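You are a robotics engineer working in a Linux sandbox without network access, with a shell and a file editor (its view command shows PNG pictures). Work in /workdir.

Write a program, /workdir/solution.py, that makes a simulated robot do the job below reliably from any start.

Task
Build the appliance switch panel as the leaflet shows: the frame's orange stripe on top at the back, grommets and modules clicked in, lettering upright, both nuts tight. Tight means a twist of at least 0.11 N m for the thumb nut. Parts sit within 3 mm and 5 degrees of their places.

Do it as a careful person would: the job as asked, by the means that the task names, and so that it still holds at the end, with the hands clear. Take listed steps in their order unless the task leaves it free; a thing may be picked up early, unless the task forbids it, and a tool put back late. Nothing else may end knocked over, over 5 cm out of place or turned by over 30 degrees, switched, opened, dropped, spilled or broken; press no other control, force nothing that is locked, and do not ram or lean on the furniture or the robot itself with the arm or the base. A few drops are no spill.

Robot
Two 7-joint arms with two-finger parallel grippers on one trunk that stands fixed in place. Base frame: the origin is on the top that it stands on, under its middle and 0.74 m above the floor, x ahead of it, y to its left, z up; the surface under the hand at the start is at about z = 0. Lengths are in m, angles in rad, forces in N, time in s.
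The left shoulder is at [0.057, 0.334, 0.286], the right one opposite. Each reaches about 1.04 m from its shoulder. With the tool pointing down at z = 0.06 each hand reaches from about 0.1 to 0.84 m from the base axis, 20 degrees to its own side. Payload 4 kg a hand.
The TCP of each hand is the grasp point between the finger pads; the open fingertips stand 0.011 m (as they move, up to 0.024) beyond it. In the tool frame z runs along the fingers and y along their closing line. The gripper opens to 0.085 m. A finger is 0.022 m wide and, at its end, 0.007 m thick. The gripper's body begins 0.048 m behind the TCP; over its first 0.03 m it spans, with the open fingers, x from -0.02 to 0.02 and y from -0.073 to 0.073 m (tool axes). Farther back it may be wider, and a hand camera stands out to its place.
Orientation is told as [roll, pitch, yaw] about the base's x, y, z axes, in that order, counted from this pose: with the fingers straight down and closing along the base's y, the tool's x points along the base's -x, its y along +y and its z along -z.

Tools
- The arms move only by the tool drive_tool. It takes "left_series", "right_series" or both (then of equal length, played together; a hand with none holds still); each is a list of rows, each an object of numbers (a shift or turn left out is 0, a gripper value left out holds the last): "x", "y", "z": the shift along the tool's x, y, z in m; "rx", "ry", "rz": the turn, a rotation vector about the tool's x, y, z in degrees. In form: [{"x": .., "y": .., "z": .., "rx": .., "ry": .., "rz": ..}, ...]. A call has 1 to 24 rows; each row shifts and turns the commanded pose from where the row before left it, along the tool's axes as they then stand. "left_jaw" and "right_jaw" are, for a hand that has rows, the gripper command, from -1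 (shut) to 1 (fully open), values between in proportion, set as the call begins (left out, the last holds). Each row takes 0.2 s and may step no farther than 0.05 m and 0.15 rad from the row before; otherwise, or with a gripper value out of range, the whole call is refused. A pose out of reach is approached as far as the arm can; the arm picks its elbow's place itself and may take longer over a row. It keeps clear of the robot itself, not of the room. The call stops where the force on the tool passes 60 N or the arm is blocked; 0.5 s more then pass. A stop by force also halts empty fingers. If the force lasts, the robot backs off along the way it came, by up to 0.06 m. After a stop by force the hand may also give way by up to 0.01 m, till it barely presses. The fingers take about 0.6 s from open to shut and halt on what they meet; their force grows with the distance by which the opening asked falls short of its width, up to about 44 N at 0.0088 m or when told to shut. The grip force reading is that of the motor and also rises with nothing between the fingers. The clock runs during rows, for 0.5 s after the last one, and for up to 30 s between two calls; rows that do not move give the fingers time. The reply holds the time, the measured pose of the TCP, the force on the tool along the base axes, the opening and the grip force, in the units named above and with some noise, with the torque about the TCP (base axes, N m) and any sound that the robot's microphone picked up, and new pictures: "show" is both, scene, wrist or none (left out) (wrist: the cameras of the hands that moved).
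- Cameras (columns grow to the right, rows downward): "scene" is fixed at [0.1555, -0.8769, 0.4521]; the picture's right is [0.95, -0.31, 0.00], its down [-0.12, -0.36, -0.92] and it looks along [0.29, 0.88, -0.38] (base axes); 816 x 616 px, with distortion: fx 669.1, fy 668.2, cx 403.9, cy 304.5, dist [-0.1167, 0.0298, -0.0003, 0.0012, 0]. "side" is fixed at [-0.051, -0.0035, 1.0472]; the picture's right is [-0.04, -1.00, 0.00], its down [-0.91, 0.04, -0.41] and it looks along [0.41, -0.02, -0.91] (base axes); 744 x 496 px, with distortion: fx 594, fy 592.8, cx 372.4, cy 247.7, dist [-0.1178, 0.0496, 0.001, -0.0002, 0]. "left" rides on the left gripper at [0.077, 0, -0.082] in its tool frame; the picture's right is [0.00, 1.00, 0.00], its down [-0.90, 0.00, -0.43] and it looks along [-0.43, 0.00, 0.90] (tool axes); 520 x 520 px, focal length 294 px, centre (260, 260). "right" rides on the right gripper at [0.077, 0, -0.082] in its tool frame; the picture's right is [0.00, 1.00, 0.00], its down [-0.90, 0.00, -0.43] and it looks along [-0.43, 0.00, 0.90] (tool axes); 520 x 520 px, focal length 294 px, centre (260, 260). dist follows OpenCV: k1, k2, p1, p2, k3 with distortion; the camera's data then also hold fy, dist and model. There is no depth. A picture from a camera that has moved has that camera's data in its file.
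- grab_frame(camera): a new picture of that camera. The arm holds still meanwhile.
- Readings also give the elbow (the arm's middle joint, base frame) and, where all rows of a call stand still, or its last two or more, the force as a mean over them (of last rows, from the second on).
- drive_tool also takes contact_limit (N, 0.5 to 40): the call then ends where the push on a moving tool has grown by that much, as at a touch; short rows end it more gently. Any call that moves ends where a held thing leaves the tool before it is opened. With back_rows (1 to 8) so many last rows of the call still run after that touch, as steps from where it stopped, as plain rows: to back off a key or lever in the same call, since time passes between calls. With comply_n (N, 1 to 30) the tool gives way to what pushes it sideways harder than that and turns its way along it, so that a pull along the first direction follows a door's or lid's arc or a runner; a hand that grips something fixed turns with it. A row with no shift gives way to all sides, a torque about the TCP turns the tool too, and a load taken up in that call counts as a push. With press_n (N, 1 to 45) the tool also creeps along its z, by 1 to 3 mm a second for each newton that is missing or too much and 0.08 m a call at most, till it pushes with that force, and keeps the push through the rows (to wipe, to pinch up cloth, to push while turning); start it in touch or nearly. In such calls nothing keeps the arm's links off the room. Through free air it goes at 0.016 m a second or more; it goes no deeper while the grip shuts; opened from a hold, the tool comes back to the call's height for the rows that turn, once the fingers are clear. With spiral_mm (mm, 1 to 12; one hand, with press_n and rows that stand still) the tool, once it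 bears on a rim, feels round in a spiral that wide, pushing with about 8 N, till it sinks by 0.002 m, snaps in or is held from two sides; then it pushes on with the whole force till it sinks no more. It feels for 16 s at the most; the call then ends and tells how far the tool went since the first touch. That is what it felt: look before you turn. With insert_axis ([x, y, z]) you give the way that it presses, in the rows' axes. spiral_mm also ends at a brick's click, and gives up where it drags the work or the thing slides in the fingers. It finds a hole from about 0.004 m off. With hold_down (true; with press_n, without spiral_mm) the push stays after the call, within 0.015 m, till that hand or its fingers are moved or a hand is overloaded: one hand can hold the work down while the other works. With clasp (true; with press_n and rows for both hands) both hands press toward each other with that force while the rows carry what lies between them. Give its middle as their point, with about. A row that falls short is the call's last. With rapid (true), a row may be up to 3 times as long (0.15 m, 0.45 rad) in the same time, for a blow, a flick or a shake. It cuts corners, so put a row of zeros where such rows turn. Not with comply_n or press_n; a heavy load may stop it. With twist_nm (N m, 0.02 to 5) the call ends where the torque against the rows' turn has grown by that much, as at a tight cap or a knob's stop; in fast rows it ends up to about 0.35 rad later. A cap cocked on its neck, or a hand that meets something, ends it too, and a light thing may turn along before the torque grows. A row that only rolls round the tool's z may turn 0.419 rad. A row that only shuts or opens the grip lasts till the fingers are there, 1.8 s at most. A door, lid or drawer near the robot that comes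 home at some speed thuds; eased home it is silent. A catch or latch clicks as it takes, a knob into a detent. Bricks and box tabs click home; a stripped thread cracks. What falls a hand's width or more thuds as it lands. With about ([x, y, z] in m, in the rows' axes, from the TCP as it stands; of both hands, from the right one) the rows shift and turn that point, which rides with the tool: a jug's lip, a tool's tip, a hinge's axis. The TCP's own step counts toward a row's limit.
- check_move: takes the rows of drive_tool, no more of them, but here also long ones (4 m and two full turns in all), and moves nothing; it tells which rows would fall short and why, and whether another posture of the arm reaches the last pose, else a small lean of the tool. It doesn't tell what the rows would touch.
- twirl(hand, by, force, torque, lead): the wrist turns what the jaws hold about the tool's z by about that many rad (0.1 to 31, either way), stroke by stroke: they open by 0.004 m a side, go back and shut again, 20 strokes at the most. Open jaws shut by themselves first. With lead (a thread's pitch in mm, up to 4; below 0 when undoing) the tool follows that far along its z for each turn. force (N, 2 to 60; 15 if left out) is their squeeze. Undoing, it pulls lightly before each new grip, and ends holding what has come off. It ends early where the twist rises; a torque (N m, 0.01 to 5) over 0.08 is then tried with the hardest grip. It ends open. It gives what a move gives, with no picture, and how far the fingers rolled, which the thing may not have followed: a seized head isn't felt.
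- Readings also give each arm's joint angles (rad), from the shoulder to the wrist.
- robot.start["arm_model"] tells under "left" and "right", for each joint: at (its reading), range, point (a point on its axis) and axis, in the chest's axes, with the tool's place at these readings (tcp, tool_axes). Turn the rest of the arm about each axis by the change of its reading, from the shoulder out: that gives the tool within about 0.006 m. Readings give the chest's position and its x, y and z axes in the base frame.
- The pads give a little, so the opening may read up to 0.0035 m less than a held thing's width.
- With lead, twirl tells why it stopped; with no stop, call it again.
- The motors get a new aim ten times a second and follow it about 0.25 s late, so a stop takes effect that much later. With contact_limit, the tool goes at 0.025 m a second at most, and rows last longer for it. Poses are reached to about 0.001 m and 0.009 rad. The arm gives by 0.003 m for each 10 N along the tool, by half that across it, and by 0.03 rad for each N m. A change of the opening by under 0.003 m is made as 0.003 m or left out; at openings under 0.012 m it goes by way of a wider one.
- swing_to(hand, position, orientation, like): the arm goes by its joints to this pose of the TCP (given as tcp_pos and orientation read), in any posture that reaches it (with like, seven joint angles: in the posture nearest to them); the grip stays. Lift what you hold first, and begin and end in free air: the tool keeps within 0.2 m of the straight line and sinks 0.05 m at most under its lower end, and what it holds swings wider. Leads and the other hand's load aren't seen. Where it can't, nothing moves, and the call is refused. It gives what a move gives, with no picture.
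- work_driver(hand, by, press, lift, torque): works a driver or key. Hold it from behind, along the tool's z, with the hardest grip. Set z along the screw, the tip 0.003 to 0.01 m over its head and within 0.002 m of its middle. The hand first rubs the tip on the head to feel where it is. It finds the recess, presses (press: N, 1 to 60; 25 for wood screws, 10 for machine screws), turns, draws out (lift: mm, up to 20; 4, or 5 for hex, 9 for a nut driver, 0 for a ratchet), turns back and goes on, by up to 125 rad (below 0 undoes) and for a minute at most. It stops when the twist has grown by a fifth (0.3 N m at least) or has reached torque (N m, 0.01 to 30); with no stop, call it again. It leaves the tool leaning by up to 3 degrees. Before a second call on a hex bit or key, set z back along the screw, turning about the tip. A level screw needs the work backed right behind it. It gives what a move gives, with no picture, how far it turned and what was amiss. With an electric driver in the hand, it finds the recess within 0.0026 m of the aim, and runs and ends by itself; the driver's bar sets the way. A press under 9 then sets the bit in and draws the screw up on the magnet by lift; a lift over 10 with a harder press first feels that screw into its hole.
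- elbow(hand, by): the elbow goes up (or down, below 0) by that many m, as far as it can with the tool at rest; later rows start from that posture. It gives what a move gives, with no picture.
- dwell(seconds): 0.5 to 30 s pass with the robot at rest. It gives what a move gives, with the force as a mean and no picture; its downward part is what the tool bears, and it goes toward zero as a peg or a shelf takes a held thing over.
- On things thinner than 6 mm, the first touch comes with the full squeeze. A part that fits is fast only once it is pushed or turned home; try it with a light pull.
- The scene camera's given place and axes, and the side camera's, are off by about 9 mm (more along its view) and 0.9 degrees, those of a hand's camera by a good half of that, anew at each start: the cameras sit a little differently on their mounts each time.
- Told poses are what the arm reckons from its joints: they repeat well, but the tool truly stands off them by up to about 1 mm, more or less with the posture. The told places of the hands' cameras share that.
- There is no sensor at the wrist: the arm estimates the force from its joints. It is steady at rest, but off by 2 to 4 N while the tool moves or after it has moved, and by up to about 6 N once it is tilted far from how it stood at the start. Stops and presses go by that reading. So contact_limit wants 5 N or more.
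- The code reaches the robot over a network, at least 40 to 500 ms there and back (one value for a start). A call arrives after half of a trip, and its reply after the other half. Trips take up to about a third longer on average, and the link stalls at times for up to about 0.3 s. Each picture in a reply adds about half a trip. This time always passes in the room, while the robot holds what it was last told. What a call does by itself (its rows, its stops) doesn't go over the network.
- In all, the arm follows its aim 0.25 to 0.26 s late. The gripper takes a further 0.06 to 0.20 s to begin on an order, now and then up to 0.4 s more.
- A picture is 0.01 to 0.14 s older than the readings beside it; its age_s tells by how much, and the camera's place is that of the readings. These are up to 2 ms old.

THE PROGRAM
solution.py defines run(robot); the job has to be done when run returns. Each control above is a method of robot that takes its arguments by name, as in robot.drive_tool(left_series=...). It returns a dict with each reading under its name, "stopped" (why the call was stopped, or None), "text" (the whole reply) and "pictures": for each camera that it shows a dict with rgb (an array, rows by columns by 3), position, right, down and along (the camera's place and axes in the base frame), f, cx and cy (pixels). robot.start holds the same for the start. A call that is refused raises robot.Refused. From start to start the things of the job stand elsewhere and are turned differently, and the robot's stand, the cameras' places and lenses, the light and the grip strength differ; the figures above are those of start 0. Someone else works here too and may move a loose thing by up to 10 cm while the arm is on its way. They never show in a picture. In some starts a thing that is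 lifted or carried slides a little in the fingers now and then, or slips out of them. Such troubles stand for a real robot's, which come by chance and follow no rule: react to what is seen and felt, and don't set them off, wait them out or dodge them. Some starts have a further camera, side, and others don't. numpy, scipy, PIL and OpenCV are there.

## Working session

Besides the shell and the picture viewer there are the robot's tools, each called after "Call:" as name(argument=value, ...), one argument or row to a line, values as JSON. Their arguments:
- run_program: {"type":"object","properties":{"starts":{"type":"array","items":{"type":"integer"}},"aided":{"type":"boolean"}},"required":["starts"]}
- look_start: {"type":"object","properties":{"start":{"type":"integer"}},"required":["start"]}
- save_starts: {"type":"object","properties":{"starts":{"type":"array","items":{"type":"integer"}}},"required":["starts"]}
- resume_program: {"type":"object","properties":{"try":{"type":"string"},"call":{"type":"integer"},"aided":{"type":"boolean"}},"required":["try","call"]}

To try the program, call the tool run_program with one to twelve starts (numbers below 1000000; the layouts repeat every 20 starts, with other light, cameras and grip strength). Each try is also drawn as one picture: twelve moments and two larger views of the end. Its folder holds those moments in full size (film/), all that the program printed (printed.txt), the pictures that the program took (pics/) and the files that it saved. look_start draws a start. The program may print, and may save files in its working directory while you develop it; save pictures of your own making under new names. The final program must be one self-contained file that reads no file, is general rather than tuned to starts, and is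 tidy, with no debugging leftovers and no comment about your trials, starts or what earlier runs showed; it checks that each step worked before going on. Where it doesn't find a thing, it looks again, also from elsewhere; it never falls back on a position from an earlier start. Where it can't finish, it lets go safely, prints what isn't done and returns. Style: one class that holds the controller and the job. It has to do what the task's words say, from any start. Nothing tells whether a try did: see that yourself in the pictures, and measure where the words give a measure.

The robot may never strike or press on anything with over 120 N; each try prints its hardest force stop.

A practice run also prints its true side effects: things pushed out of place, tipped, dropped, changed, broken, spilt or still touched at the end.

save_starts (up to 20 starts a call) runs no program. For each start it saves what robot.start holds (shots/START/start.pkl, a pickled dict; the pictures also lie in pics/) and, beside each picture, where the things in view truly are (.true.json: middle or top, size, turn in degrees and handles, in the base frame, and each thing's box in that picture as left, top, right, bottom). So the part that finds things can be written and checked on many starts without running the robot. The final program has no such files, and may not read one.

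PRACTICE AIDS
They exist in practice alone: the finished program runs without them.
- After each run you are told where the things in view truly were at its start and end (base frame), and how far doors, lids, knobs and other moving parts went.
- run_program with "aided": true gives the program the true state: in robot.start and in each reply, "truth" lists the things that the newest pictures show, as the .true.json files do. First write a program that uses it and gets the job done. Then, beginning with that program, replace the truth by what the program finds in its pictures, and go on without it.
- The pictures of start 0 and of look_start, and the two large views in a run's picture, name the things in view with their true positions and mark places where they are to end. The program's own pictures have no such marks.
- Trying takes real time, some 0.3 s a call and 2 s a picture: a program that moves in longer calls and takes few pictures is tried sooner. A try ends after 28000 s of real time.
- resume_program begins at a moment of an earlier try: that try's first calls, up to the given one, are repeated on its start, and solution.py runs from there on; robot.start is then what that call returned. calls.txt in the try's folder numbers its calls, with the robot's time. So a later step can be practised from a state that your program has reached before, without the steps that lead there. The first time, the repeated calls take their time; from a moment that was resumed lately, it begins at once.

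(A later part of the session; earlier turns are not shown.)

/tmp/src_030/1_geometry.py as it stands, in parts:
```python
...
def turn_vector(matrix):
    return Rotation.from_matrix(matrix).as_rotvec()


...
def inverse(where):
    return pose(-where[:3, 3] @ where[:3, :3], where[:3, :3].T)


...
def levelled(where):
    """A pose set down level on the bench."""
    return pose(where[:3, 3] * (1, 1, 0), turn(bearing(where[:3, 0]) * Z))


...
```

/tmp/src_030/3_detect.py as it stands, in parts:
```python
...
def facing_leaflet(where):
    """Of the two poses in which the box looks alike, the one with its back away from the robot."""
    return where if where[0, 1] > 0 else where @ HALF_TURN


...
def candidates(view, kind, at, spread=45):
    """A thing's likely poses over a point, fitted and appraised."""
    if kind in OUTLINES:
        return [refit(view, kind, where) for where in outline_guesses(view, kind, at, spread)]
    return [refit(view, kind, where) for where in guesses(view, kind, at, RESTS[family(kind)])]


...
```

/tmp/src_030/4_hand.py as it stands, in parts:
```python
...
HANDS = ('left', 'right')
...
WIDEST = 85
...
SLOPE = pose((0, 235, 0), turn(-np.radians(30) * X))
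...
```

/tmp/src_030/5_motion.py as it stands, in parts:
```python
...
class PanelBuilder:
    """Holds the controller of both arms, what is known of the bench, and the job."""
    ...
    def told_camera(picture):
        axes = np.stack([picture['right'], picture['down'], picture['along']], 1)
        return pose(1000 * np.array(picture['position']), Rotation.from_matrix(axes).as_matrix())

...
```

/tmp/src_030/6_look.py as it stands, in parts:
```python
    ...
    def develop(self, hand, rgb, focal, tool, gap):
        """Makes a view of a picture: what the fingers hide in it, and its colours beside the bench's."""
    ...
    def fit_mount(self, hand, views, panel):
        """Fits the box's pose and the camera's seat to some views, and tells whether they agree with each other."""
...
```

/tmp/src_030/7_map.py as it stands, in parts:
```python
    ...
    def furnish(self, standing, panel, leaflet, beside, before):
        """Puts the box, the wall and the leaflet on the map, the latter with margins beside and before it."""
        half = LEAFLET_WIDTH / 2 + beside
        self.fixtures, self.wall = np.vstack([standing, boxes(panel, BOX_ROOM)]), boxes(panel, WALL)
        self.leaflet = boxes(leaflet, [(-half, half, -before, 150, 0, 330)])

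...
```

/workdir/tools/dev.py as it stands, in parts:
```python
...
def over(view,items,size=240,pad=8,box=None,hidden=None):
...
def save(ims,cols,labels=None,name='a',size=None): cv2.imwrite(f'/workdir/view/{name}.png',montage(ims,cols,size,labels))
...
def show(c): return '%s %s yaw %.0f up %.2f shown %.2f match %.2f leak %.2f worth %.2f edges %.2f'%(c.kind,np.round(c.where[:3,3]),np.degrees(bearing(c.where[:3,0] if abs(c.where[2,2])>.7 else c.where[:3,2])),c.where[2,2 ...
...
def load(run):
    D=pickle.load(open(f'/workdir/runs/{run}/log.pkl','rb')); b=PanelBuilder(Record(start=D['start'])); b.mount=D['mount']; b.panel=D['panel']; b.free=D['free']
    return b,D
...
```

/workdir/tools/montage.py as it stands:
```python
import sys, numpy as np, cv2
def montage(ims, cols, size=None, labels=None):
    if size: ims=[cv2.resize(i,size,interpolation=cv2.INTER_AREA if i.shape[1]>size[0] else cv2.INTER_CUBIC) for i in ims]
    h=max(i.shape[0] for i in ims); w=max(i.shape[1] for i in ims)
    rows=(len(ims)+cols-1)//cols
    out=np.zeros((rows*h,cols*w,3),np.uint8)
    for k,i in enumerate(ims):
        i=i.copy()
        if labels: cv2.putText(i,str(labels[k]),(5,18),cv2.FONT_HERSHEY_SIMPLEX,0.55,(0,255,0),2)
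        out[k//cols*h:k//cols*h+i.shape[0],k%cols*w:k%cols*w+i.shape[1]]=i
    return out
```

Call:
run_program(
  starts=[208,209,210,211,212,213,214,215,216,217,218,219],
)

```text
start 208: the program ran to its end; ended at 1480 s after 715 calls; force stops 0; side effects: none; picture: runs/031_start208/film.png
truly, at the start (base frame, m): grid frame middle [0.32, -0.175, 0.018], turned -90.0 degrees; brown fuse carrier middle [0.226, 0.003, 0.016], turned -16.0 degrees; red fuse carrier middle [0.447, 0.268, 0.016], turned -87.0 degrees; brown fuse carrier middle [0.19, 0.127, 0.016], turned 115.0 degrees; red fuse carrier middle [0.167, 0.206, 0.016], turned -139.0 degrees; brass cover plate middle [0.491, -0.153, 0.017], turned -85.0 degrees; cable grommet middle [0.271, -0.034, 0.009], turned 171.0 degrees; cable grommet middle [0.318, -0.061, 0.009], turned -161.0 degrees; blue rocker module middle [0.455, 0.32, 0.012], turned -120.0 degrees; fuse module middle [0.283, 0.258, 0.012], turned -114.0 degrees; yellow rocker module middle [0.584, 0.447, 0.012], turned 61.0 degrees; fuse module middle [0.342, 0.321, 0.018], turned -71.0 degrees; green rocker module middle [0.506, 0.236, 0.02], turned -58.0 degrees; fuse module middle [0.359, 0.375, 0.018], turned -87.0 degrees; black rocker module middle [0.543, 0.316, 0.02], turned -99.0 degrees; fuse module middle [0.514, 0.487, 0.012], turned 160.0 degrees
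truly, at the end (base frame, m): grid frame middle [0.365, 0.111, 0.062], turned -91.0 degrees; brown fuse carrier middle [0.334, 0.15, 0.076], turned -90.0 degrees; red fuse carrier middle [0.334, 0.124, 0.076], turned -91.0 degrees; brown fuse carrier middle [0.334, 0.098, 0.076], turned 90.0 degrees; red fuse carrier middle [0.333, 0.072, 0.076], turned -91.0 degrees; brass cover plate middle [0.365, 0.11, 0.067], turned -90.0 degrees; cable grommet middle [0.365, 0.084, 0.024], turned 82.0 degrees; cable grommet middle [0.365, 0.136, 0.024], turned 108.0 degrees; blue rocker module middle [0.396, 0.149, 0.064], turned -90.0 degrees; fuse module middle [0.334, 0.072, 0.062], turned -91.0 degrees; yellow rocker module middle [0.396, 0.123, 0.064], turned -90.0 degrees; fuse module middle [0.334, 0.124, 0.062], turned -90.0 degrees; green rocker module middle [0.396, 0.097, 0.064], turned -90.0 degrees; fuse module middle [0.334, 0.15, 0.062], turned -90.0 degrees; black rocker module middle [0.396, 0.071, 0.064], turned -90.0 degrees; fuse module middle [0.334, 0.098, 0.062], turned 89.0 degrees
The panel is built.

start 209: the program ran to its end; ended at 1868 s after 978 calls; force stops 0; side effects: none; picture: runs/031_start209/film.png
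truly, at the start (base frame, m): grid frame middle [0.446, -0.294, 0.018], turned -51.0 degrees; brown fuse carrier middle [0.339, 0.104, 0.016], turned -170.0 degrees; red fuse carrier middle [-0.075, 0.093, 0.016], turned -101.0 degrees; brown fuse carrier middle [0.214, 0.035, 0.016], turned 3.0 degrees; red fuse carrier middle [0.208, 0.315, 0.016], turned -23.0 degrees; brass cover plate middle [0.562, -0.138, 0.017], turned -45.0 degrees; cable grommet middle [0.375, -0.188, 0.009], turned 167.0 degrees; cable grommet middle [0.324, -0.225, 0.009], turned -57.0 degrees; blue rocker module middle [0.265, 0.238, 0.012], turned -147.0 degrees; fuse module middle [0.102, 0.041, 0.012], turned -57.0 degrees; yellow rocker module middle [0.012, 0.195, 0.02], turned -37.0 degrees; fuse module middle [0.13, 0.114, 0.018], turned -44.0 degrees; green rocker module middle [0.283, 0.137, 0.012], turned -104.0 degrees; fuse module middle [0.097, 0.165, 0.012], turned 126.0 degrees; black rocker module middle [0.149, 0.199, 0.02], turned -35.0 degrees; fuse module middle [0.033, 0.111, 0.012], turned 95.0 degrees
truly, at the end (base frame, m): grid frame middle [0.286, -0.052, 0.062], turned -45.0 degrees; brown fuse carrier middle [0.237, -0.046, 0.076], turned 134.0 degrees; red fuse carrier middle [0.255, -0.065, 0.076], turned 135.0 degrees; brown fuse carrier middle [0.273, -0.083, 0.076], turned -45.0 degrees; red fuse carrier middle [0.292, -0.102, 0.076], turned -45.0 degrees; brass cover plate middle [0.286, -0.052, 0.067], turned -45.0 degrees; cable grommet middle [0.305, -0.071, 0.024], turned 106.0 degrees; cable grommet middle [0.268, -0.035, 0.024], turned -103.0 degrees; blue rocker module middle [0.281, -0.002, 0.064], turned -45.0 degrees; fuse module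 middle [0.292, -0.102, 0.062], turned 135.0 degrees; yellow rocker module middle [0.299, -0.021, 0.064], turned -45.0 degrees; fuse module middle [0.237, -0.046, 0.062], turned -45.0 degrees; green rocker module middle [0.317, -0.039, 0.064], turned -45.0 degrees; fuse module middle [0.255, -0.065, 0.062], turned -45.0 degrees; black rocker module middle [0.336, -0.058, 0.064], turned -45.0 degrees; fuse module middle [0.274, -0.083, 0.062], turned -45.0 degrees
Trying again, since the fingers did not close on the grommet as they should.
The panel is built.

start 210: the program ran to its end; ended at 1830 s after 814 calls; force stops 0; side effects: none; picture: runs/031_start210/film.png
truly, at the start (base frame, m): grid frame middle [0.301, -0.366, 0.018], turned -94.0 degrees; brown fuse carrier middle [0.527, -0.138, 0.016], turned 175.0 degrees; red fuse carrier middle [0.271, 0.046, 0.016], turned 130.0 degrees; brown fuse carrier middle [0.365, 0.295, 0.016], turned -22.0 degrees; red fuse carrier middle [0.216, -0.03, 0.016], turned -73.0 degrees; brass cover plate middle [0.518, -0.349, 0.017], turned -85.0 degrees; cable grommet middle [0.352, -0.224, 0.009], turned -28.0 degrees; cable grommet middle [0.448, -0.224, 0.009], turned -116.0 degrees; blue rocker module middle [0.505, 0.123, 0.012], turned 104.0 degrees; fuse module middle [0.38, 0.054, 0.012], turned -108.0 degrees; yellow rocker module middle [0.464, 0.291, 0.02], turned -103.0 degrees; fuse module middle [0.369, 0.113, 0.018], turned -88.0 degrees; green rocker module middle [0.474, 0.04, 0.02], turned -96.0 degrees; fuse module middle [0.368, 0.192, 0.012], turned 79.0 degrees; black rocker module middle [0.449, 0.185, 0.02], turned -72.0 degrees; fuse module middle [0.386, 0.351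, 0.012], turned 99.0 degrees
truly, at the end (base frame, m): grid frame middle [0.366, -0.091, 0.062], turned -90.0 degrees; brown fuse carrier middle [0.334, -0.052, 0.076], turned 89.0 degrees; red fuse carrier middle [0.335, -0.078, 0.076], turned 90.0 degrees; brown fuse carrier middle [0.335, -0.104, 0.076], turned -90.0 degrees; red fuse carrier middle [0.334, -0.129, 0.076], turned -90.0 degrees; brass cover plate middle [0.366, -0.09, 0.067], turned -90.0 degrees; cable grommet middle [0.365, -0.116, 0.024], turned 10.0 degrees; cable grommet middle [0.365, -0.064, 0.024], turned -81.0 degrees; blue rocker module middle [0.397, -0.052, 0.064], turned -90.0 degrees; fuse module middle [0.335, -0.104, 0.062], turned -90.0 degrees; yellow rocker module middle [0.397, -0.078, 0.064], turned -90.0 degrees; fuse module middle [0.335, -0.052, 0.062], turned -90.0 degrees; green rocker module middle [0.397, -0.104, 0.064], turned -90.0 degrees; fuse module middle [0.335, -0.078, 0.062], turned 90.0 degrees; black rocker module middle [0.397, -0.13, 0.064], turned -90.0 degrees; fuse module middle [0.335, -0.13, 0.062], turned 90.0 degrees
Trying again, since the fuse module slipped out of the fingers.
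Trying again, since the brown carrier slipped out of the fingers.
The panel is built.

start 211: the program ran to its end; ended at 1482 s after 734 calls; force stops 0; side effects: none; picture: runs/031_start211/film.png
truly, at the start (base frame, m): grid frame middle [0.245, -0.155, 0.018], turned -101.0 degrees; brown fuse carrier middle [0.306, 0.557, 0.016], turned -74.0 degrees; red fuse carrier middle [0.498, 0.323, 0.016], turned -179.0 degrees; brown fuse carrier middle [0.176, 0.053, 0.016], turned 90.0 degrees; red fuse carrier middle [0.385, 0.226, 0.016], turned 156.0 degrees; brass cover plate middle [0.434, -0.143, 0.017], turned -85.0 degrees; cable grommet middle [0.18, -0.019, 0.009], turned -84.0 degrees; cable grommet middle [0.452, 0.09, 0.009], turned 69.0 degrees; blue rocker module middle [0.419, 0.336, 0.02], turned -111.0 degrees; fuse module middle [0.275, 0.24, 0.018], turned -92.0 degrees; yellow rocker module middle [0.456, 0.487, 0.012], turned 81.0 degrees; fuse module middle [0.228, 0.319, 0.012], turned -175.0 degrees; green rocker module middle [0.471, 0.268, 0.012], turned -94.0 degrees; fuse module middle [0.349, 0.361, 0.012], turned -110.0 degrees; black rocker module middle [0.413, 0.409, 0.012], turned -173.0 degrees; fuse module middle [0.211, 0.421, 0.012], turned -163.0 degrees
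truly, at the end (base frame, m): grid frame middle [0.316, 0.11, 0.062], turned -90.0 degrees; brown fuse carrier middle [0.284, 0.149, 0.076], turned -91.0 degrees; red fuse carrier middle [0.285, 0.123, 0.076], turned -90.0 degrees; brown fuse carrier middle [0.285, 0.097, 0.076], turned 90.0 degrees; red fuse carrier middle [0.284, 0.071, 0.076], turned 88.0 degrees; brass cover plate middle [0.316, 0.11, 0.067], turned -90.0 degrees; cable grommet middle [0.315, 0.084, 0.024], turned -171.0 degrees; cable grommet middle [0.315, 0.136, 0.024], turned -16.0 degrees; blue rocker module middle [0.347, 0.149, 0.064], turned -90.0 degrees; fuse module middle [0.285, 0.149, 0.062], turned -90.0 degrees; yellow rocker module middle [0.347, 0.123, 0.064], turned -90.0 degrees; fuse module middle [0.285, 0.071, 0.062], turned -90.0 degrees; green rocker module middle [0.347, 0.097, 0.064], turned -90.0 degrees; fuse module middle [0.285, 0.123, 0.062], turned -90.0 degrees; black rocker module middle [0.347, 0.071, 0.064], turned -90.0 degrees; fuse module middle [0.285, 0.097, 0.062], turned 90.0 degrees
The panel is built.

start 212: the program ran to its end; ended at 1672 s after 781 calls; force stops 0; side effects: none; picture: runs/031_start212/film.png
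truly, at the start (base frame, m): grid frame middle [0.225, -0.202, 0.012], turned -94.0 degrees; brown fuse carrier middle [0.332, 0.484, 0.016], turned 128.0 degrees; red fuse carrier middle [0.528, 0.346, 0.016], turned 135.0 degrees; brown fuse carrier middle [0.182, -0.074, 0.016], turned 134.0 degrees; red fuse carrier middle [0.201, 0.203, 0.016], turned -28.0 degrees; brass cover plate middle [0.495, -0.199, 0.017], turned -85.0 degrees; cable grommet middle [0.165, -0.024, 0.009], turned 56.0 degrees; cable grommet middle [0.364, -0.084, 0.009], turned 137.0 degrees; blue rocker module middle [0.494, 0.265, 0.012], turned -66.0 degrees; fuse module middle [0.355, 0.205, 0.012], turned 92.0 degrees; yellow rocker module middle [0.558, 0.445, 0.012], turned -161.0 degrees; fuse module middle [0.313, 0.304, 0.012], turned 115.0 degrees; green rocker module middle [0.508, 0.16, 0.012], turned -172.0 degrees; fuse module middle [0.386, 0.333, 0.018], turned -77.0 degrees; black rocker module middle [0.407, 0.385, 0.02], turned -107.0 degrees; fuse module middle [0.253, 0.409, 0.012], turned -130.0 degrees
truly, at the end (base frame, m): grid frame middle [0.366, 0.06, 0.062], turned -90.0 degrees; brown fuse carrier middle [0.335, 0.047, 0.076], turned 90.0 degrees; red fuse carrier middle [0.335, 0.073, 0.076], turned 90.0 degrees; brown fuse carrier middle [0.334, 0.098, 0.076], turned 90.0 degrees; red fuse carrier middle [0.334, 0.021, 0.076], turned -90.0 degrees; brass cover plate middle [0.366, 0.06, 0.067], turned -90.0 degrees; cable grommet middle [0.365, 0.034, 0.024], turned 139.0 degrees; cable grommet middle [0.365, 0.086, 0.024], turned -155.0 degrees; blue rocker module middle [0.397, 0.099, 0.064], turned -90.0 degrees; fuse module middle [0.335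, 0.021, 0.062], turned -90.0 degrees; yellow rocker module middle [0.397, 0.073, 0.064], turned -90.0 degrees; fuse module middle [0.335, 0.047, 0.062], turned -90.0 degrees; green rocker module middle [0.397, 0.047, 0.064], turned -90.0 degrees; fuse module middle [0.335, 0.099, 0.062], turned -90.0 degrees; black rocker module middle [0.397, 0.021, 0.064], turned -90.0 degrees; fuse module middle [0.335, 0.073, 0.062], turned -90.0 degrees
The panel is built.

start 213: the program ran to its end; ended at 142 s after 73 calls; force stops 0; side effects: none; picture: runs/031_start213/film.png
truly, at the start (base frame, m): grid frame middle [0.231, -0.193, 0.018], turned -87.0 degrees; brown fuse carrier middle [0.11, 0.183, 0.016], turned -64.0 degrees; red fuse carrier middle [0.282, 0.395, 0.016], turned 51.0 degrees; brown fuse carrier middle [0.19, 0.048, 0.016], turned -43.0 degrees; red fuse carrier middle [0.463, 0.365, 0.016], turned 128.0 degrees; brass cover plate middle [0.451, -0.141, 0.017], turned -88.0 degrees; cable grommet middle [0.223, -0.023, 0.009], turned -31.0 degrees; cable grommet middle [0.321, -0.043, 0.009], turned -49.0 degrees; blue rocker module middle [0.43, 0.29, 0.012], turned 112.0 degrees; fuse module middle [0.22, 0.281, 0.012], turned -154.0 degrees; yellow rocker module middle [0.447, 0.435, 0.012], turned -76.0 degrees; fuse module middle [0.352, 0.275, 0.018], turned -59.0 degrees; green rocker module middle [0.449, 0.186, 0.012], turned -73.0 degrees; fuse module middle [0.296, 0.343, 0.018], turned -109.0 degrees; black rocker module middle [0.399, 0.363, 0.02], turned -72.0 degrees; fuse module middle [0.18, 0.403, 0.012], turned 81.0 degrees
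truly, at the end (base frame, m): grid frame middle [0.231, -0.193, 0.018], turned -87.0 degrees; brown fuse carrier middle [0.11, 0.183, 0.016], turned -64.0 degrees; red fuse carrier middle [0.282, 0.395, 0.016], turned 51.0 degrees; brown fuse carrier middle [0.19, 0.048, 0.016], turned -43.0 degrees; red fuse carrier middle [0.463, 0.365, 0.016], turned 128.0 degrees; brass cover plate middle [0.451, -0.141, 0.017], turned -88.0 degrees; cable grommet middle [0.223, -0.023, 0.009], turned -31.0 degrees; cable grommet middle [0.321, -0.043, 0.009], turned -49.0 degrees; blue rocker module middle [0.43, 0.29, 0.012], turned 112.0 degrees; fuse module middle [0.22, 0.281, 0.012], turned -154.0 degrees; yellow rocker module middle [0.447, 0.435, 0.012], turned -76.0 degrees; fuse module middle [0.352, 0.275, 0.018], turned -59.0 degrees; green rocker module middle [0.449, 0.186, 0.012], turned -73.0 degrees; fuse module middle [0.296, 0.343, 0.018], turned -109.0 degrees; black rocker module middle [0.399, 0.363, 0.02], turned -72.0 degrees; fuse module middle [0.18, 0.403, 0.012], turned 81.0 degrees
Stopped, since the left camera could not be matched with the box. Not fitted: grommet, grommet, frame, blue rocker, yellow rocker, green rocker, black rocker, fuse module, fuse module, fuse module, fuse module, brown carrier, red carrier, brown carrier, red carrier, cover, nut, nut

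start 214: the program ran to its end; ended at 1463 s after 760 calls; force stops 0; side effects: none; picture: runs/031_start214/film.png
truly, at the start (base frame, m): grid frame middle [0.247, -0.309, 0.014], turned -92.0 degrees; brown fuse carrier middle [0.545, -0.008, 0.016], turned -154.0 degrees; red fuse carrier middle [0.396, 0.241, 0.016], turned 168.0 degrees; brown fuse carrier middle [0.656, 0.237, 0.016], turned -168.0 degrees; red fuse carrier middle [0.621, 0.287, 0.016], turned 101.0 degrees; brass cover plate middle [0.496, -0.303, 0.017], turned -92.0 degrees; cable grommet middle [0.216, -0.099, 0.009], turned 129.0 degrees; cable grommet middle [0.502, -0.125, 0.009], turned -180.0 degrees; blue rocker module middle [0.513, 0.153, 0.012], turned 98.0 degrees; fuse module middle [0.326, 0.124, 0.018], turned -81.0 degrees; yellow rocker module middle [0.393, 0.407, 0.012], turned 179.0 degrees; fuse module middle [0.422, 0.171, 0.018], turned -80.0 degrees; green rocker module middle [0.448, 0.108, 0.012], turned -22.0 degrees; fuse module middle [0.258, 0.256, 0.018], turned -63.0 degrees; black rocker module middle [0.489, 0.224, 0.02], turned -117.0 degrees; fuse module middle [0.434, 0.308, 0.012], turned -162.0 degrees
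truly, at the end (base frame, m): grid frame middle [0.365, -0.039, 0.062], turned -90.0 degrees; brown fuse carrier middle [0.334, 0.0, 0.076], turned -90.0 degrees; red fuse carrier middle [0.334, -0.078, 0.076], turned 89.0 degrees; brown fuse carrier middle [0.334, -0.052, 0.076], turned 90.0 degrees; red fuse carrier middle [0.334, -0.026, 0.076], turned 90.0 degrees; brass cover plate middle [0.365, -0.04, 0.067], turned -90.0 degrees; cable grommet middle [0.365, -0.066, 0.024], turned -142.0 degrees; cable grommet middle [0.365, -0.014, 0.024], turned -91.0 degrees; blue rocker module middle [0.397, 0.0, 0.064], turned -90.0 degrees; fuse module middle [0.334, -0.026, 0.062], turned -90.0 degrees; yellow rocker module middle [0.396, -0.026, 0.064], turned -90.0 degrees; fuse module middle [0.335, 0.0, 0.062], turned -90.0 degrees; green rocker module middle [0.396, -0.052, 0.064], turned -90.0 degrees; fuse module middle [0.334, -0.052, 0.062], turned -91.0 degrees; black rocker module middle [0.396, -0.078, 0.064], turned -90.0 degrees; fuse module middle [0.334, -0.078, 0.062], turned 89.0 degrees
Trying again, since the frame slipped out of the fingers.
The panel is built.

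start 215: the program ran to its end; ended at 1491 s after 751 calls; force stops 0; side effects: none; picture: runs/031_start215/film.png
truly, at the start (base frame, m): grid frame middle [0.191, -0.18, 0.014], turned -100.0 degrees; brown fuse carrier middle [0.506, 0.181, 0.016], turned -105.0 degrees; red fuse carrier middle [0.507, 0.248, 0.016], turned 144.0 degrees; brown fuse carrier middle [0.364, -0.032, 0.016], turned 153.0 degrees; red fuse carrier middle [0.213, 0.319, 0.016], turned 169.0 degrees; brass cover plate middle [0.447, -0.148, 0.017], turned -90.0 degrees; cable grommet middle [0.093, 0.066, 0.009], turned 144.0 degrees; cable grommet middle [0.3, -0.043, 0.009], turned 91.0 degrees; blue rocker module middle [0.495, 0.31, 0.02], turned -126.0 degrees; fuse module middle [0.255, 0.262, 0.012], turned -56.0 degrees; yellow rocker module middle [0.51, 0.41, 0.02], turned -88.0 degrees; fuse module middle [0.328, 0.293, 0.012], turned -64.0 degrees; green rocker module middle [0.423, 0.292, 0.02], turned -112.0 degrees; fuse module middle [0.196, 0.394, 0.012], turned -108.0 degrees; black rocker module middle [0.432, 0.37, 0.02], turned -128.0 degrees; fuse module middle [0.359, 0.492, 0.012], turned -94.0 degrees
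truly, at the end (base frame, m): grid frame middle [0.315, 0.11, 0.062], turned -90.0 degrees; brown fuse carrier middle [0.284, 0.098, 0.076], turned -90.0 degrees; red fuse carrier middle [0.284, 0.123, 0.076], turned 90.0 degrees; brown fuse carrier middle [0.284, 0.149, 0.076], turned 89.0 degrees; red fuse carrier middle [0.284, 0.071, 0.076], turned 90.0 degrees; brass cover plate middle [0.315, 0.11, 0.067], turned -91.0 degrees; cable grommet middle [0.315, 0.084, 0.024], turned -126.0 degrees; cable grommet middle [0.315, 0.136, 0.024], turned 6.0 degrees; blue rocker module middle [0.347, 0.149, 0.064], turned -91.0 degrees; fuse module middle [0.284, 0.071, 0.062], turned -90.0 degrees; yellow rocker module middle [0.346, 0.123, 0.064], turned -90.0 degrees; fuse module middle [0.284, 0.097, 0.062], turned 90.0 degrees; green rocker module middle [0.346, 0.097, 0.064], turned -90.0 degrees; fuse module middle [0.284, 0.123, 0.062], turned 90.0 degrees; black rocker module middle [0.346, 0.071, 0.064], turned -90.0 degrees; fuse module middle [0.285, 0.149, 0.062], turned 90.0 degrees
Trying again, since the cover slipped out of the fingers.
The panel is built.

start 216: the program ran to its end; ended at 1456 s after 787 calls; force stops 0; side effects: none; picture: runs/031_start216/film.png
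truly, at the start (base frame, m): grid frame middle [0.319, -0.16, 0.018], turned -84.0 degrees; brown fuse carrier middle [0.219, 0.024, 0.016], turned -34.0 degrees; red fuse carrier middle [0.473, 0.068, 0.016], turned 169.0 degrees; brown fuse carrier middle [0.487, 0.129, 0.016], turned -14.0 degrees; red fuse carrier middle [0.527, 0.084, 0.016], turned -37.0 degrees; brass cover plate middle [0.497, -0.147, 0.017], turned -100.0 degrees; cable grommet middle [0.185, 0.086, 0.009], turned -36.0 degrees; cable grommet middle [0.295, -0.024, 0.009], turned 5.0 degrees; blue rocker module middle [0.545, 0.341, 0.012], turned 121.0 degrees; fuse module middle [0.333, 0.256, 0.012], turned -85.0 degrees; yellow rocker module middle [0.449, 0.47, 0.012], turned 37.0 degrees; fuse module middle [0.396, 0.312, 0.012], turned -86.0 degrees; green rocker module middle [0.471, 0.303, 0.012], turned 35.0 degrees; fuse module middle [0.247, 0.355, 0.012], turned 157.0 degrees; black rocker module middle [0.464, 0.387, 0.012], turned 149.0 degrees; fuse module middle [0.275, 0.508, 0.012], turned 104.0 degrees
truly, at the end (base frame, m): grid frame middle [0.365, 0.111, 0.062], turned -90.0 degrees; brown fuse carrier middle [0.334, 0.15, 0.076], turned -92.0 degrees; red fuse carrier middle [0.334, 0.072, 0.076], turned 90.0 degrees; brown fuse carrier middle [0.334, 0.098, 0.076], turned -91.0 degrees; red fuse carrier middle [0.334, 0.124, 0.076], turned -90.0 degrees; brass cover plate middle [0.366, 0.11, 0.067], turned -90.0 degrees; cable grommet middle [0.365, 0.084, 0.024], turned 51.0 degrees; cable grommet middle [0.365, 0.136, 0.024], turned 37.0 degrees; blue rocker module middle [0.397, 0.149, 0.064], turned -90.0 degrees; fuse module middle [0.334, 0.098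, 0.062], turned -91.0 degrees; yellow rocker module middle [0.396, 0.123, 0.064], turned -91.0 degrees; fuse module middle [0.335, 0.15, 0.062], turned -91.0 degrees; green rocker module middle [0.396, 0.097, 0.064], turned -91.0 degrees; fuse module middle [0.334, 0.124, 0.062], turned 90.0 degrees; black rocker module middle [0.396, 0.071, 0.064], turned -91.0 degrees; fuse module middle [0.334, 0.072, 0.062], turned 90.0 degrees
The panel is built.

start 217: the program ran to its end; ended at 1390 s after 739 calls; force stops 0; side effects: none; picture: runs/031_start217/film.png
truly, at the start (base frame, m): grid frame middle [0.325, -0.285, 0.018], turned -78.0 degrees; brown fuse carrier middle [0.565, 0.159, 0.016], turned 24.0 degrees; red fuse carrier middle [0.323, 0.315, 0.016], turned 10.0 degrees; brown fuse carrier middle [0.536, 0.019, 0.016], turned 124.0 degrees; red fuse carrier middle [0.329, 0.404, 0.016], turned 78.0 degrees; brass cover plate middle [0.498, -0.239, 0.017], turned -89.0 degrees; cable grommet middle [0.195, -0.006, 0.009], turned -83.0 degrees; cable grommet middle [0.386, -0.167, 0.009], turned -179.0 degrees; blue rocker module middle [0.347, 0.157, 0.02], turned -120.0 degrees; fuse module middle [0.449, 0.143, 0.012], turned -125.0 degrees; yellow rocker module middle [0.418, 0.359, 0.02], turned -124.0 degrees; fuse module middle [0.325, 0.256, 0.018], turned -111.0 degrees; green rocker module middle [0.482, 0.212, 0.012], turned -36.0 degrees; fuse module middle [0.394, 0.28, 0.012], turned 27.0 degrees; black rocker module middle [0.477, 0.291, 0.012], turned -120.0 degrees; fuse module middle [0.23, 0.267, 0.012], turned 154.0 degrees
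truly, at the end (base frame, m): grid frame middle [0.365, 0.011, 0.062], turned -90.0 degrees; brown fuse carrier middle [0.335, -0.002, 0.076], turned 90.0 degrees; red fuse carrier middle [0.335, -0.028, 0.076], turned 90.0 degrees; brown fuse carrier middle [0.334, 0.05, 0.076], turned 89.0 degrees; red fuse carrier middle [0.335, 0.024, 0.076], turned 90.0 degrees; brass cover plate middle [0.366, 0.011, 0.067], turned -90.0 degrees; cable grommet middle [0.365, 0.036, 0.024], turned 8.0 degrees; cable grommet middle [0.365, -0.016, 0.024], turned -154.0 degrees; blue rocker module middle [0.397, 0.05, 0.064], turned -90.0 degrees; fuse module middle [0.335, 0.024, 0.062], turned -90.0 degrees; yellow rocker module middle [0.397, 0.024, 0.064], turned -90.0 degrees; fuse module middle [0.335, 0.05, 0.062], turned -90.0 degrees; green rocker module middle [0.396, -0.002, 0.064], turned -90.0 degrees; fuse module middle [0.334, -0.028, 0.062], turned -90.0 degrees; black rocker module middle [0.396, -0.028, 0.064], turned -90.0 degrees; fuse module middle [0.334, -0.002, 0.062], turned -90.0 degrees
Trying again, since the fingers did not close on the grommet as they should.
The panel is built.

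start 218: the program ran to its end; ended at 1501 s after 756 calls; force stops 0; side effects: none; picture: runs/031_start218/film.png
truly, at the start (base frame, m): grid frame middle [0.295, -0.304, 0.018], turned -118.0 degrees; brown fuse carrier middle [0.567, 0.078, 0.016], turned -24.0 degrees; red fuse carrier middle [0.142, 0.216, 0.016], turned 62.0 degrees; brown fuse carrier middle [0.267, 0.33, 0.016], turned 23.0 degrees; red fuse carrier middle [0.295, 0.239, 0.016], turned 118.0 degrees; brass cover plate middle [0.49, -0.237, 0.017], turned -95.0 degrees; cable grommet middle [0.174, -0.092, 0.009], turned 80.0 degrees; cable grommet middle [0.325, -0.13, 0.009], turned -174.0 degrees; blue rocker module middle [0.495, 0.198, 0.02], turned -81.0 degrees; fuse module middle [0.326, 0.171, 0.018], turned -97.0 degrees; yellow rocker module middle [0.488, 0.363, 0.02], turned -110.0 degrees; fuse module middle [0.429, 0.211, 0.018], turned -124.0 degrees; green rocker module middle [0.491, 0.082, 0.012], turned 45.0 degrees; fuse module middle [0.349, 0.282, 0.012], turned 7.0 degrees; black rocker module middle [0.472, 0.288, 0.012], turned -126.0 degrees; fuse module middle [0.411, 0.375, 0.012], turned 141.0 degrees
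truly, at the end (base frame, m): grid frame middle [0.366, 0.01, 0.062], turned -90.0 degrees; brown fuse carrier middle [0.334, 0.049, 0.076], turned -92.0 degrees; red fuse carrier middle [0.334, -0.029, 0.076], turned 90.0 degrees; brown fuse carrier middle [0.335, -0.003, 0.076], turned 89.0 degrees; red fuse carrier middle [0.335, 0.023, 0.076], turned 90.0 degrees; brass cover plate middle [0.366, 0.01, 0.067], turned -90.0 degrees; cable grommet middle [0.365, -0.016, 0.024], turned -168.0 degrees; cable grommet middle [0.365, 0.036, 0.024], turned 103.0 degrees; blue rocker module middle [0.397, 0.049, 0.064], turned -90.0 degrees; fuse module middle [0.335, 0.023, 0.062], turned -90.0 degrees; yellow rocker module middle [0.397, 0.023, 0.064], turned -91.0 degrees; fuse module middle [0.335, 0.049, 0.062], turned -90.0 degrees; green rocker module middle [0.397, -0.003, 0.064], turned -90.0 degrees; fuse module middle [0.334, -0.029, 0.062], turned -90.0 degrees; black rocker module middle [0.396, -0.029, 0.064], turned -90.0 degrees; fuse module middle [0.335, -0.003, 0.062], turned 89.0 degrees
Trying again, since the fingers did not close on the grommet as they should.
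Trying again, since the cover slipped out of the fingers.
The panel is built.

start 219: the program ran to its end; ended at 1759 s after 922 calls; force stops 0; side effects: none; picture: runs/031_start219/film.png
truly, at the start (base frame, m): grid frame middle [0.213, -0.286, 0.018], turned -94.0 degrees; brown fuse carrier middle [0.113, 0.133, 0.016], turned -86.0 degrees; red fuse carrier middle [0.05, 0.209, 0.016], turned -147.0 degrees; brown fuse carrier middle [0.096, -0.026, 0.016], turned -60.0 degrees; red fuse carrier middle [0.455, 0.164, 0.016], turned 135.0 degrees; brass cover plate middle [0.404, -0.249, 0.017], turned -80.0 degrees; cable grommet middle [0.165, -0.134, 0.009], turned -140.0 degrees; cable grommet middle [0.367, -0.114, 0.009], turned -131.0 degrees; blue rocker module middle [0.43, 0.237, 0.02], turned -116.0 degrees; fuse module middle [0.228, 0.197, 0.012], turned 2.0 degrees; yellow rocker module middle [0.517, 0.343, 0.012], turned -171.0 degrees; fuse module middle [0.151, 0.244, 0.012], turned 98.0 degrees; green rocker module middle [0.373, 0.179, 0.02], turned -94.0 degrees; fuse module middle [0.283, 0.276, 0.012], turned 163.0 degrees; black rocker module middle [0.425, 0.293, 0.02], turned -92.0 degrees; fuse module middle [0.296, 0.428, 0.012], turned -11.0 degrees
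truly, at the end (base frame, m): grid frame middle [0.265, 0.011, 0.062], turned -91.0 degrees; brown fuse carrier middle [0.234, 0.05, 0.076], turned -91.0 degrees; red fuse carrier middle [0.234, -0.028, 0.076], turned 89.0 degrees; brown fuse carrier middle [0.234, -0.002, 0.076], turned -91.0 degrees; red fuse carrier middle [0.234, 0.024, 0.076], turned 89.0 degrees; brass cover plate middle [0.265, 0.011, 0.067], turned -90.0 degrees; cable grommet middle [0.265, -0.016, 0.024], turned 129.0 degrees; cable grommet middle [0.265, 0.036, 0.024], turned -129.0 degrees; blue rocker module middle [0.296, 0.05, 0.064], turned -91.0 degrees; fuse module middle [0.234, -0.028, 0.062], turned -91.0 degrees; yellow rocker module middle [0.296, 0.024, 0.064], turned -91.0 degrees; fuse module middle [0.234, 0.024, 0.062], turned 90.0 degrees; green rocker module middle [0.296, -0.002, 0.064], turned -91.0 degrees; fuse module middle [0.234, 0.05, 0.062], turned 89.0 degrees; black rocker module middle [0.296, -0.028, 0.064], turned -91.0 degrees; fuse module middle [0.234, -0.002, 0.062], turned -91.0 degrees
Trying again, since the fingers did not close on the yellow rocker as they should.
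Trying again, since the fuse module looked different from close by.
The panel is built.
```

```bash
cd /workdir; ls runs/031_start213 runs/031_start213/pics | head -50; cat runs/031_start213/pics/$(ls runs/031_start213/pics | grep json | sed -n 8p) | head -c 700; echo; cat runs/031_start213/calls.txt | cut -c1-110 | tail -42
```

```text
runs/031_start213:
calls.txt
film
film.png
pics
printed.txt
solution.py

runs/031_start213/pics:
000_left.json
000_left.png
000_right.json
000_right.png
000_scene.json
000_scene.png
000_side.json
000_side.png
003_right.json
003_right.png
012_right.json
012_right.png
015_right.json
015_right.png
019_right.json
019_right.png
027_right.json
027_right.png
031_right.json
031_right.png
047_left.json
047_left.png
051_left.json
051_left.png
055_left.json
055_left.png
058_left.json
058_left.png
062_left.json
062_left.png
068_left.json
068_left.png
072_left.json
072_left.png
076_left.json
076_left.png
079_left.json
079_left.png
083_left.json
083_left.png
{"position": [0.3109, 0.0479, 0.2574], "right": [0.9913, -0.1311, 0.0005], "down": [-0.1309, -0.9901, -0.0518], "along": [0.0074, 0.0513, -0.9987], "f": 293.5, "cx": 260.0, "cy": 260.0, "age_s": 0.092}
32 60.4 s drive_tool
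33 62.6 s drive_tool
34 65.2 s swing_to
35 65.5 s check_move
36 69.8 s drive_tool
37 70.9 s drive_tool
38 71.5 s check_move
39 74.0 s drive_tool
40 75.1 s drive_tool
41 75.6 s check_move
42 78.7 s drive_tool
43 79.8 s drive_tool
44 80.4 s check_move
45 83.4 s drive_tool
46 84.5 s drive_tool
47 85.1 s check_move
48 88.2 s drive_tool
49 89.2 s drive_tool
50 94.7 s check_move
51 100.4 s drive_tool
52 102.4 s drive_tool
53 103.5 s drive_tool
54 104.0 s check_move
55 107.1 s drive_tool
56 108.1 s drive_tool
57 108.7 s check_move
58 113.1 s drive_tool
59 114.1 s drive_tool
60 114.7 s check_move
61 117.0 s drive_tool
62 118.1 s drive_tool
63 118.7 s check_move
64 121.8 s drive_tool
65 122.8 s drive_tool
66 127.9 s check_move
67 129.2 s drive_tool
68 131.8 s swing_to
69 132.2 s check_move
70 136.0 s drive_tool
71 139.4 s swing_to
72 139.7 s check_move
73 142.3 s drive_tool
```

```bash
cd /workdir; cat > /tmp/a.py <<'E'
exec(open('/workdir/tools/dev.py').read())
F=sorted(glob.glob('runs/031_start213/pics/*t.png'))[2:]
ims=[cv2.resize(cv2.imread(f),(390,390),interpolation=cv2.INTER_AREA) for f in F]
save(ims[1:],5,[os.path.basename(f) for f in F[1:]])
E
python3 /tmp/a.py
```

```text
(no output)
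```

Call:
save_starts(
  starts=[213],
)

```text
shots/213: start.pkl, pics/000_scene.true.json, pics/000_right.true.json, pics/000_left.true.json, pics/000_side.true.json
```

View /workdir/view/a.png

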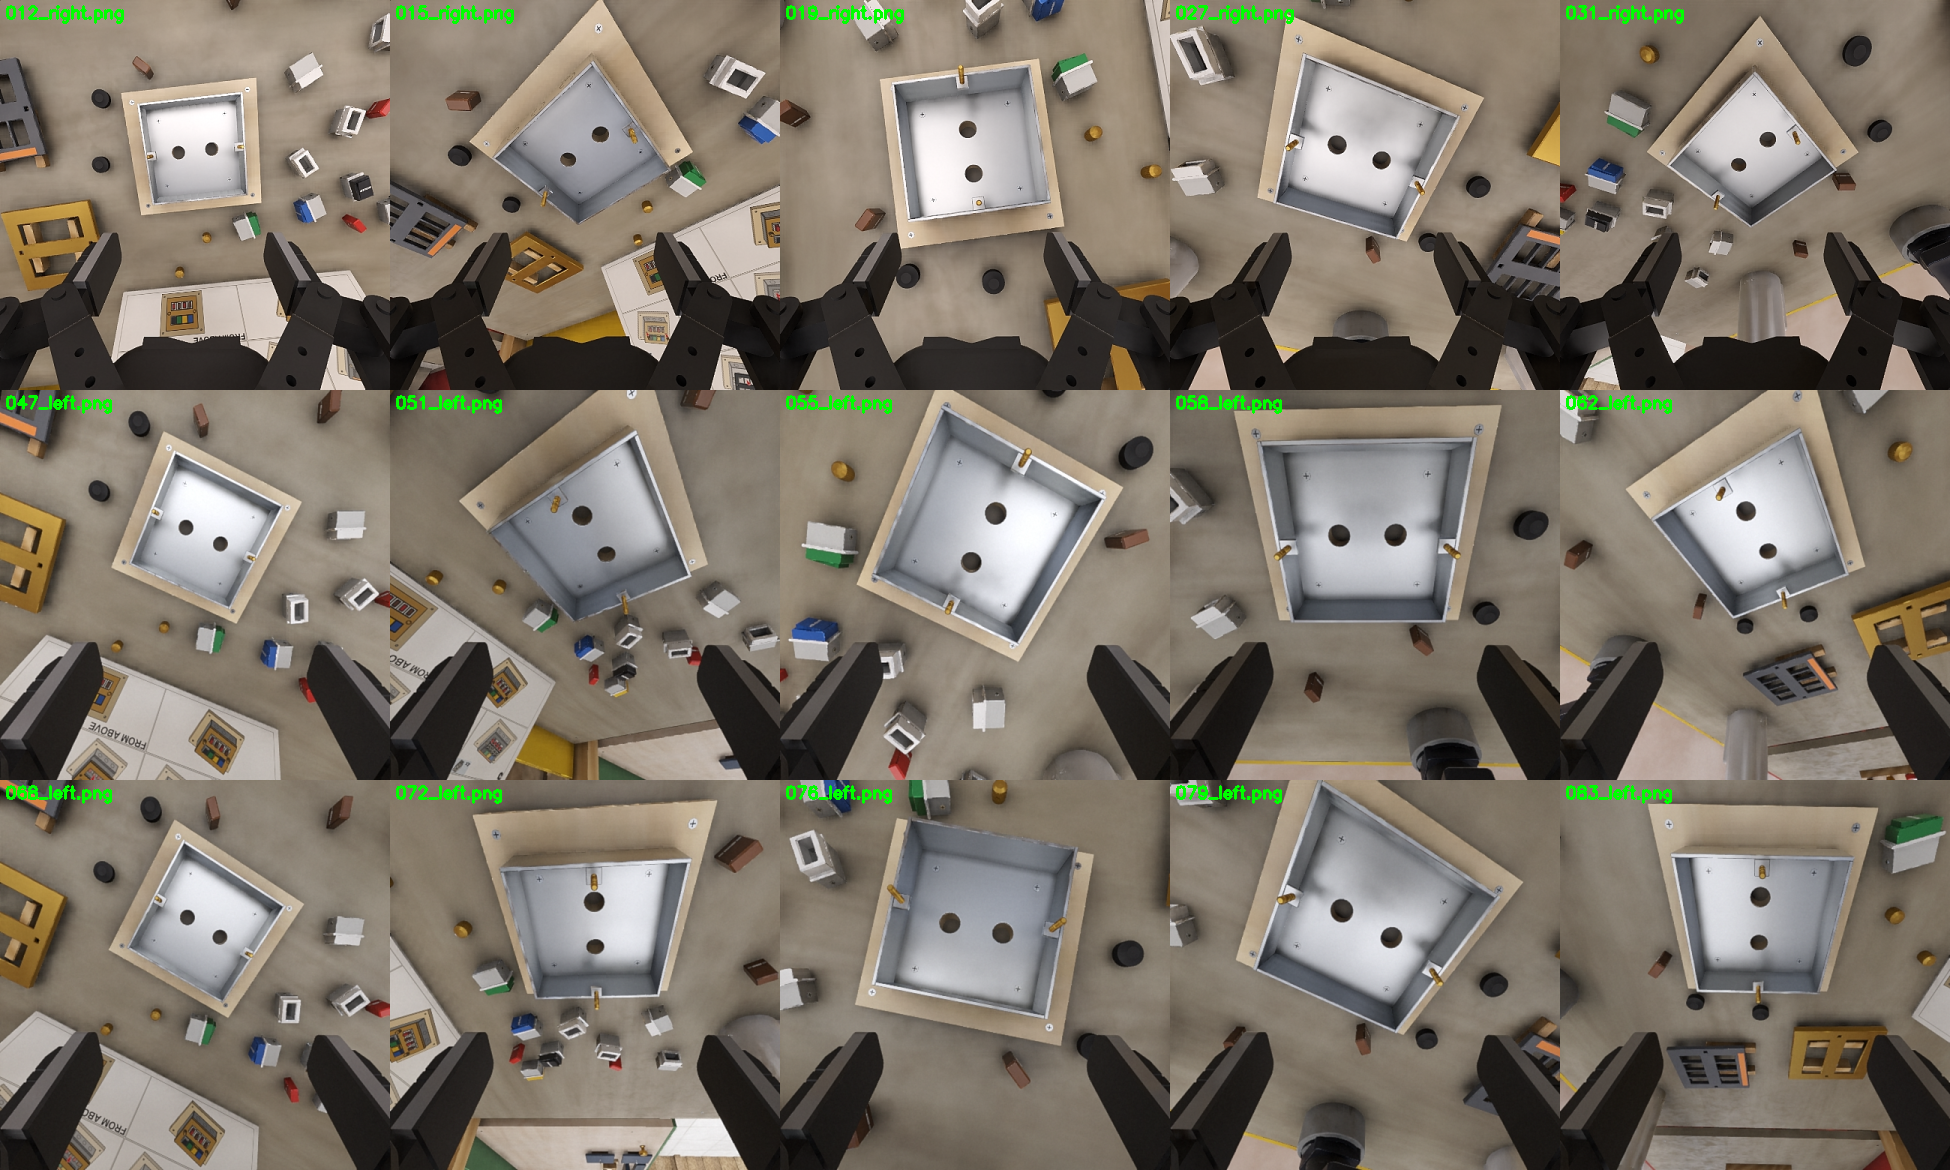

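```bash
cd /workdir; cat > tools/calib.py <<'E'
exec(open('/workdir/tools/dev.py').read())
def views_of(b,run,hand):
    out=[]
    for f in sorted(glob.glob('/workdir/runs/%s/pics/*_%s.json'%(run,hand)))[1:]:
        p=json.load(open(f)); tool=b.told_camera(p)@inverse(b.told_mount[hand])
        out.append((cv2.imread(f[:-4]+'png')[...,::-1].copy(),p['f'],tool))
    return out
def mountdiff(b,hand):
    d=inverse(b.told_mount[hand])@b.mount[hand]; return d[:3,3].round(1),np.degrees(turn_vector(d[:3,:3])).round(2)
E
cat > /tmp/a.py <<'E'
exec(open('/workdir/tools/calib.py').read())
S=pickle.load(open('shots/213/start.pkl','rb')); b=PanelBuilder(Record(start=S))
for h in HANDS: print(h,b.told_mount[h][:3,3],b.told_mount[h][:3,2],S['pictures'][h]['f'],S['pictures'][h]['rgb'].shape)
R=views_of(b,'031_start213','right'); L=views_of(b,'031_start213','left')
v=b.develop('right',*R[0],WIDEST); best=max(candidates(v,'box',np.array([340,0,0.]),spread=220),key=lambda f:f.edges); panel=facing_leaflet(levelled(best.where)); print(show(best))
b.furnish(b.fixtures,panel,panel@SLOPE,130,25)
print(b.fit_mount('right',[b.develop('right',*r,WIDEST) for r in R[1:6]],panel),mountdiff(b,'right'),b.panel['right'][:3,3])
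ims=[]
for some in (L[:5],L[5:]):
    V=[b.develop('left',*r,WIDEST) for r in some]
    for v in V:
        c=max([x for h in (-8,0,8) for x in candidates(v,'box',panel[:3,3]+h*Z,spread=35)],key=lambda f:f.edges); print(show(c))
        ims.append(over(v,[('box',c.where)],size=380,box=(260,260,520)))
    print(b.fit_mount('left',V,panel),mountdiff(b,'left'))
save(ims,5)
# spread of fitted mounts in earlier runs
M=[]
for f in sorted(glob.glob('runs/02[5-9]*/log.pkl')+glob.glob('runs/030*/log.pkl')):
    bb,D=load(f.split('/')[1])
    M+=[np.r_[mountdiff(bb,h)] for h in HANDS]
M=np.array(M); print(len(M),'std',M.std(0),'max',np.abs(M).max(0))
E
OMP_NUM_THREADS=1 timeout 570 python3 /tmp/a.py
```

```text
left [ 77.24  -0.4  -81.55] [-0.43  0.    0.9 ] 293.5 (520, 520, 3)
right [ 75.44  -0.65 -80.45] [-0.43  0.    0.9 ] 293.5 (520, 520, 3)
box [317. 107. -15.] yaw 90 up 1.00 shown 1.00 match 0.94 leak 0.00 worth 0.77 edges 0.90
True (array([  1.4,  -0.9, -14.1]), array([-0.42,  0.09,  0.39])) [316.6  109.33  -0.57]
box [315. 106.  -6.] yaw 90 up 1.00 shown 1.00 match 0.80 leak 0.13 worth 0.60 edges 0.52
box [302.  94.   7.] yaw -0 up 1.00 shown 0.97 match 0.81 leak 0.10 worth 0.61 edges 0.33
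box [319. 111.   6.] yaw 90 up 1.00 shown 1.00 match 0.81 leak 0.17 worth 0.60 edges 0.45
box [345. 111.  10.] yaw 90 up 1.00 shown 0.96 match 0.70 leak 0.16 worth 0.38 edges 0.43
box [327. 105.   5.] yaw -0 up 1.00 shown 1.00 match 0.81 leak 0.16 worth 0.62 edges 0.33
False (array([0., 0., 0.]), array([0., 0., 0.]))
box [315. 104.  -6.] yaw 90 up 1.00 shown 1.00 match 0.80 leak 0.13 worth 0.60 edges 0.48
box [299.  89.  -5.] yaw -0 up 1.00 shown 1.00 match 0.75 leak 0.20 worth 0.53 edges 0.36
box [337. 107.  -7.] yaw 89 up 1.00 shown 0.99 match 0.65 leak 0.23 worth 0.37 edges 0.36
box [319.  95.  11.] yaw 90 up 1.00 shown 0.99 match 0.66 leak 0.19 worth 0.36 edges 0.34
box [316. 114.   6.] yaw 90 up 1.00 shown 1.00 match 0.85 leak 0.18 worth 0.67 edges 0.47
False (array([0., 0., 0.]), array([0., 0., 0.]))
144 std [3.42 3.02 6.76 0.32 0.33 0.32] max [ 8.5   9.1  16.6   0.88  0.97  1.09]
```

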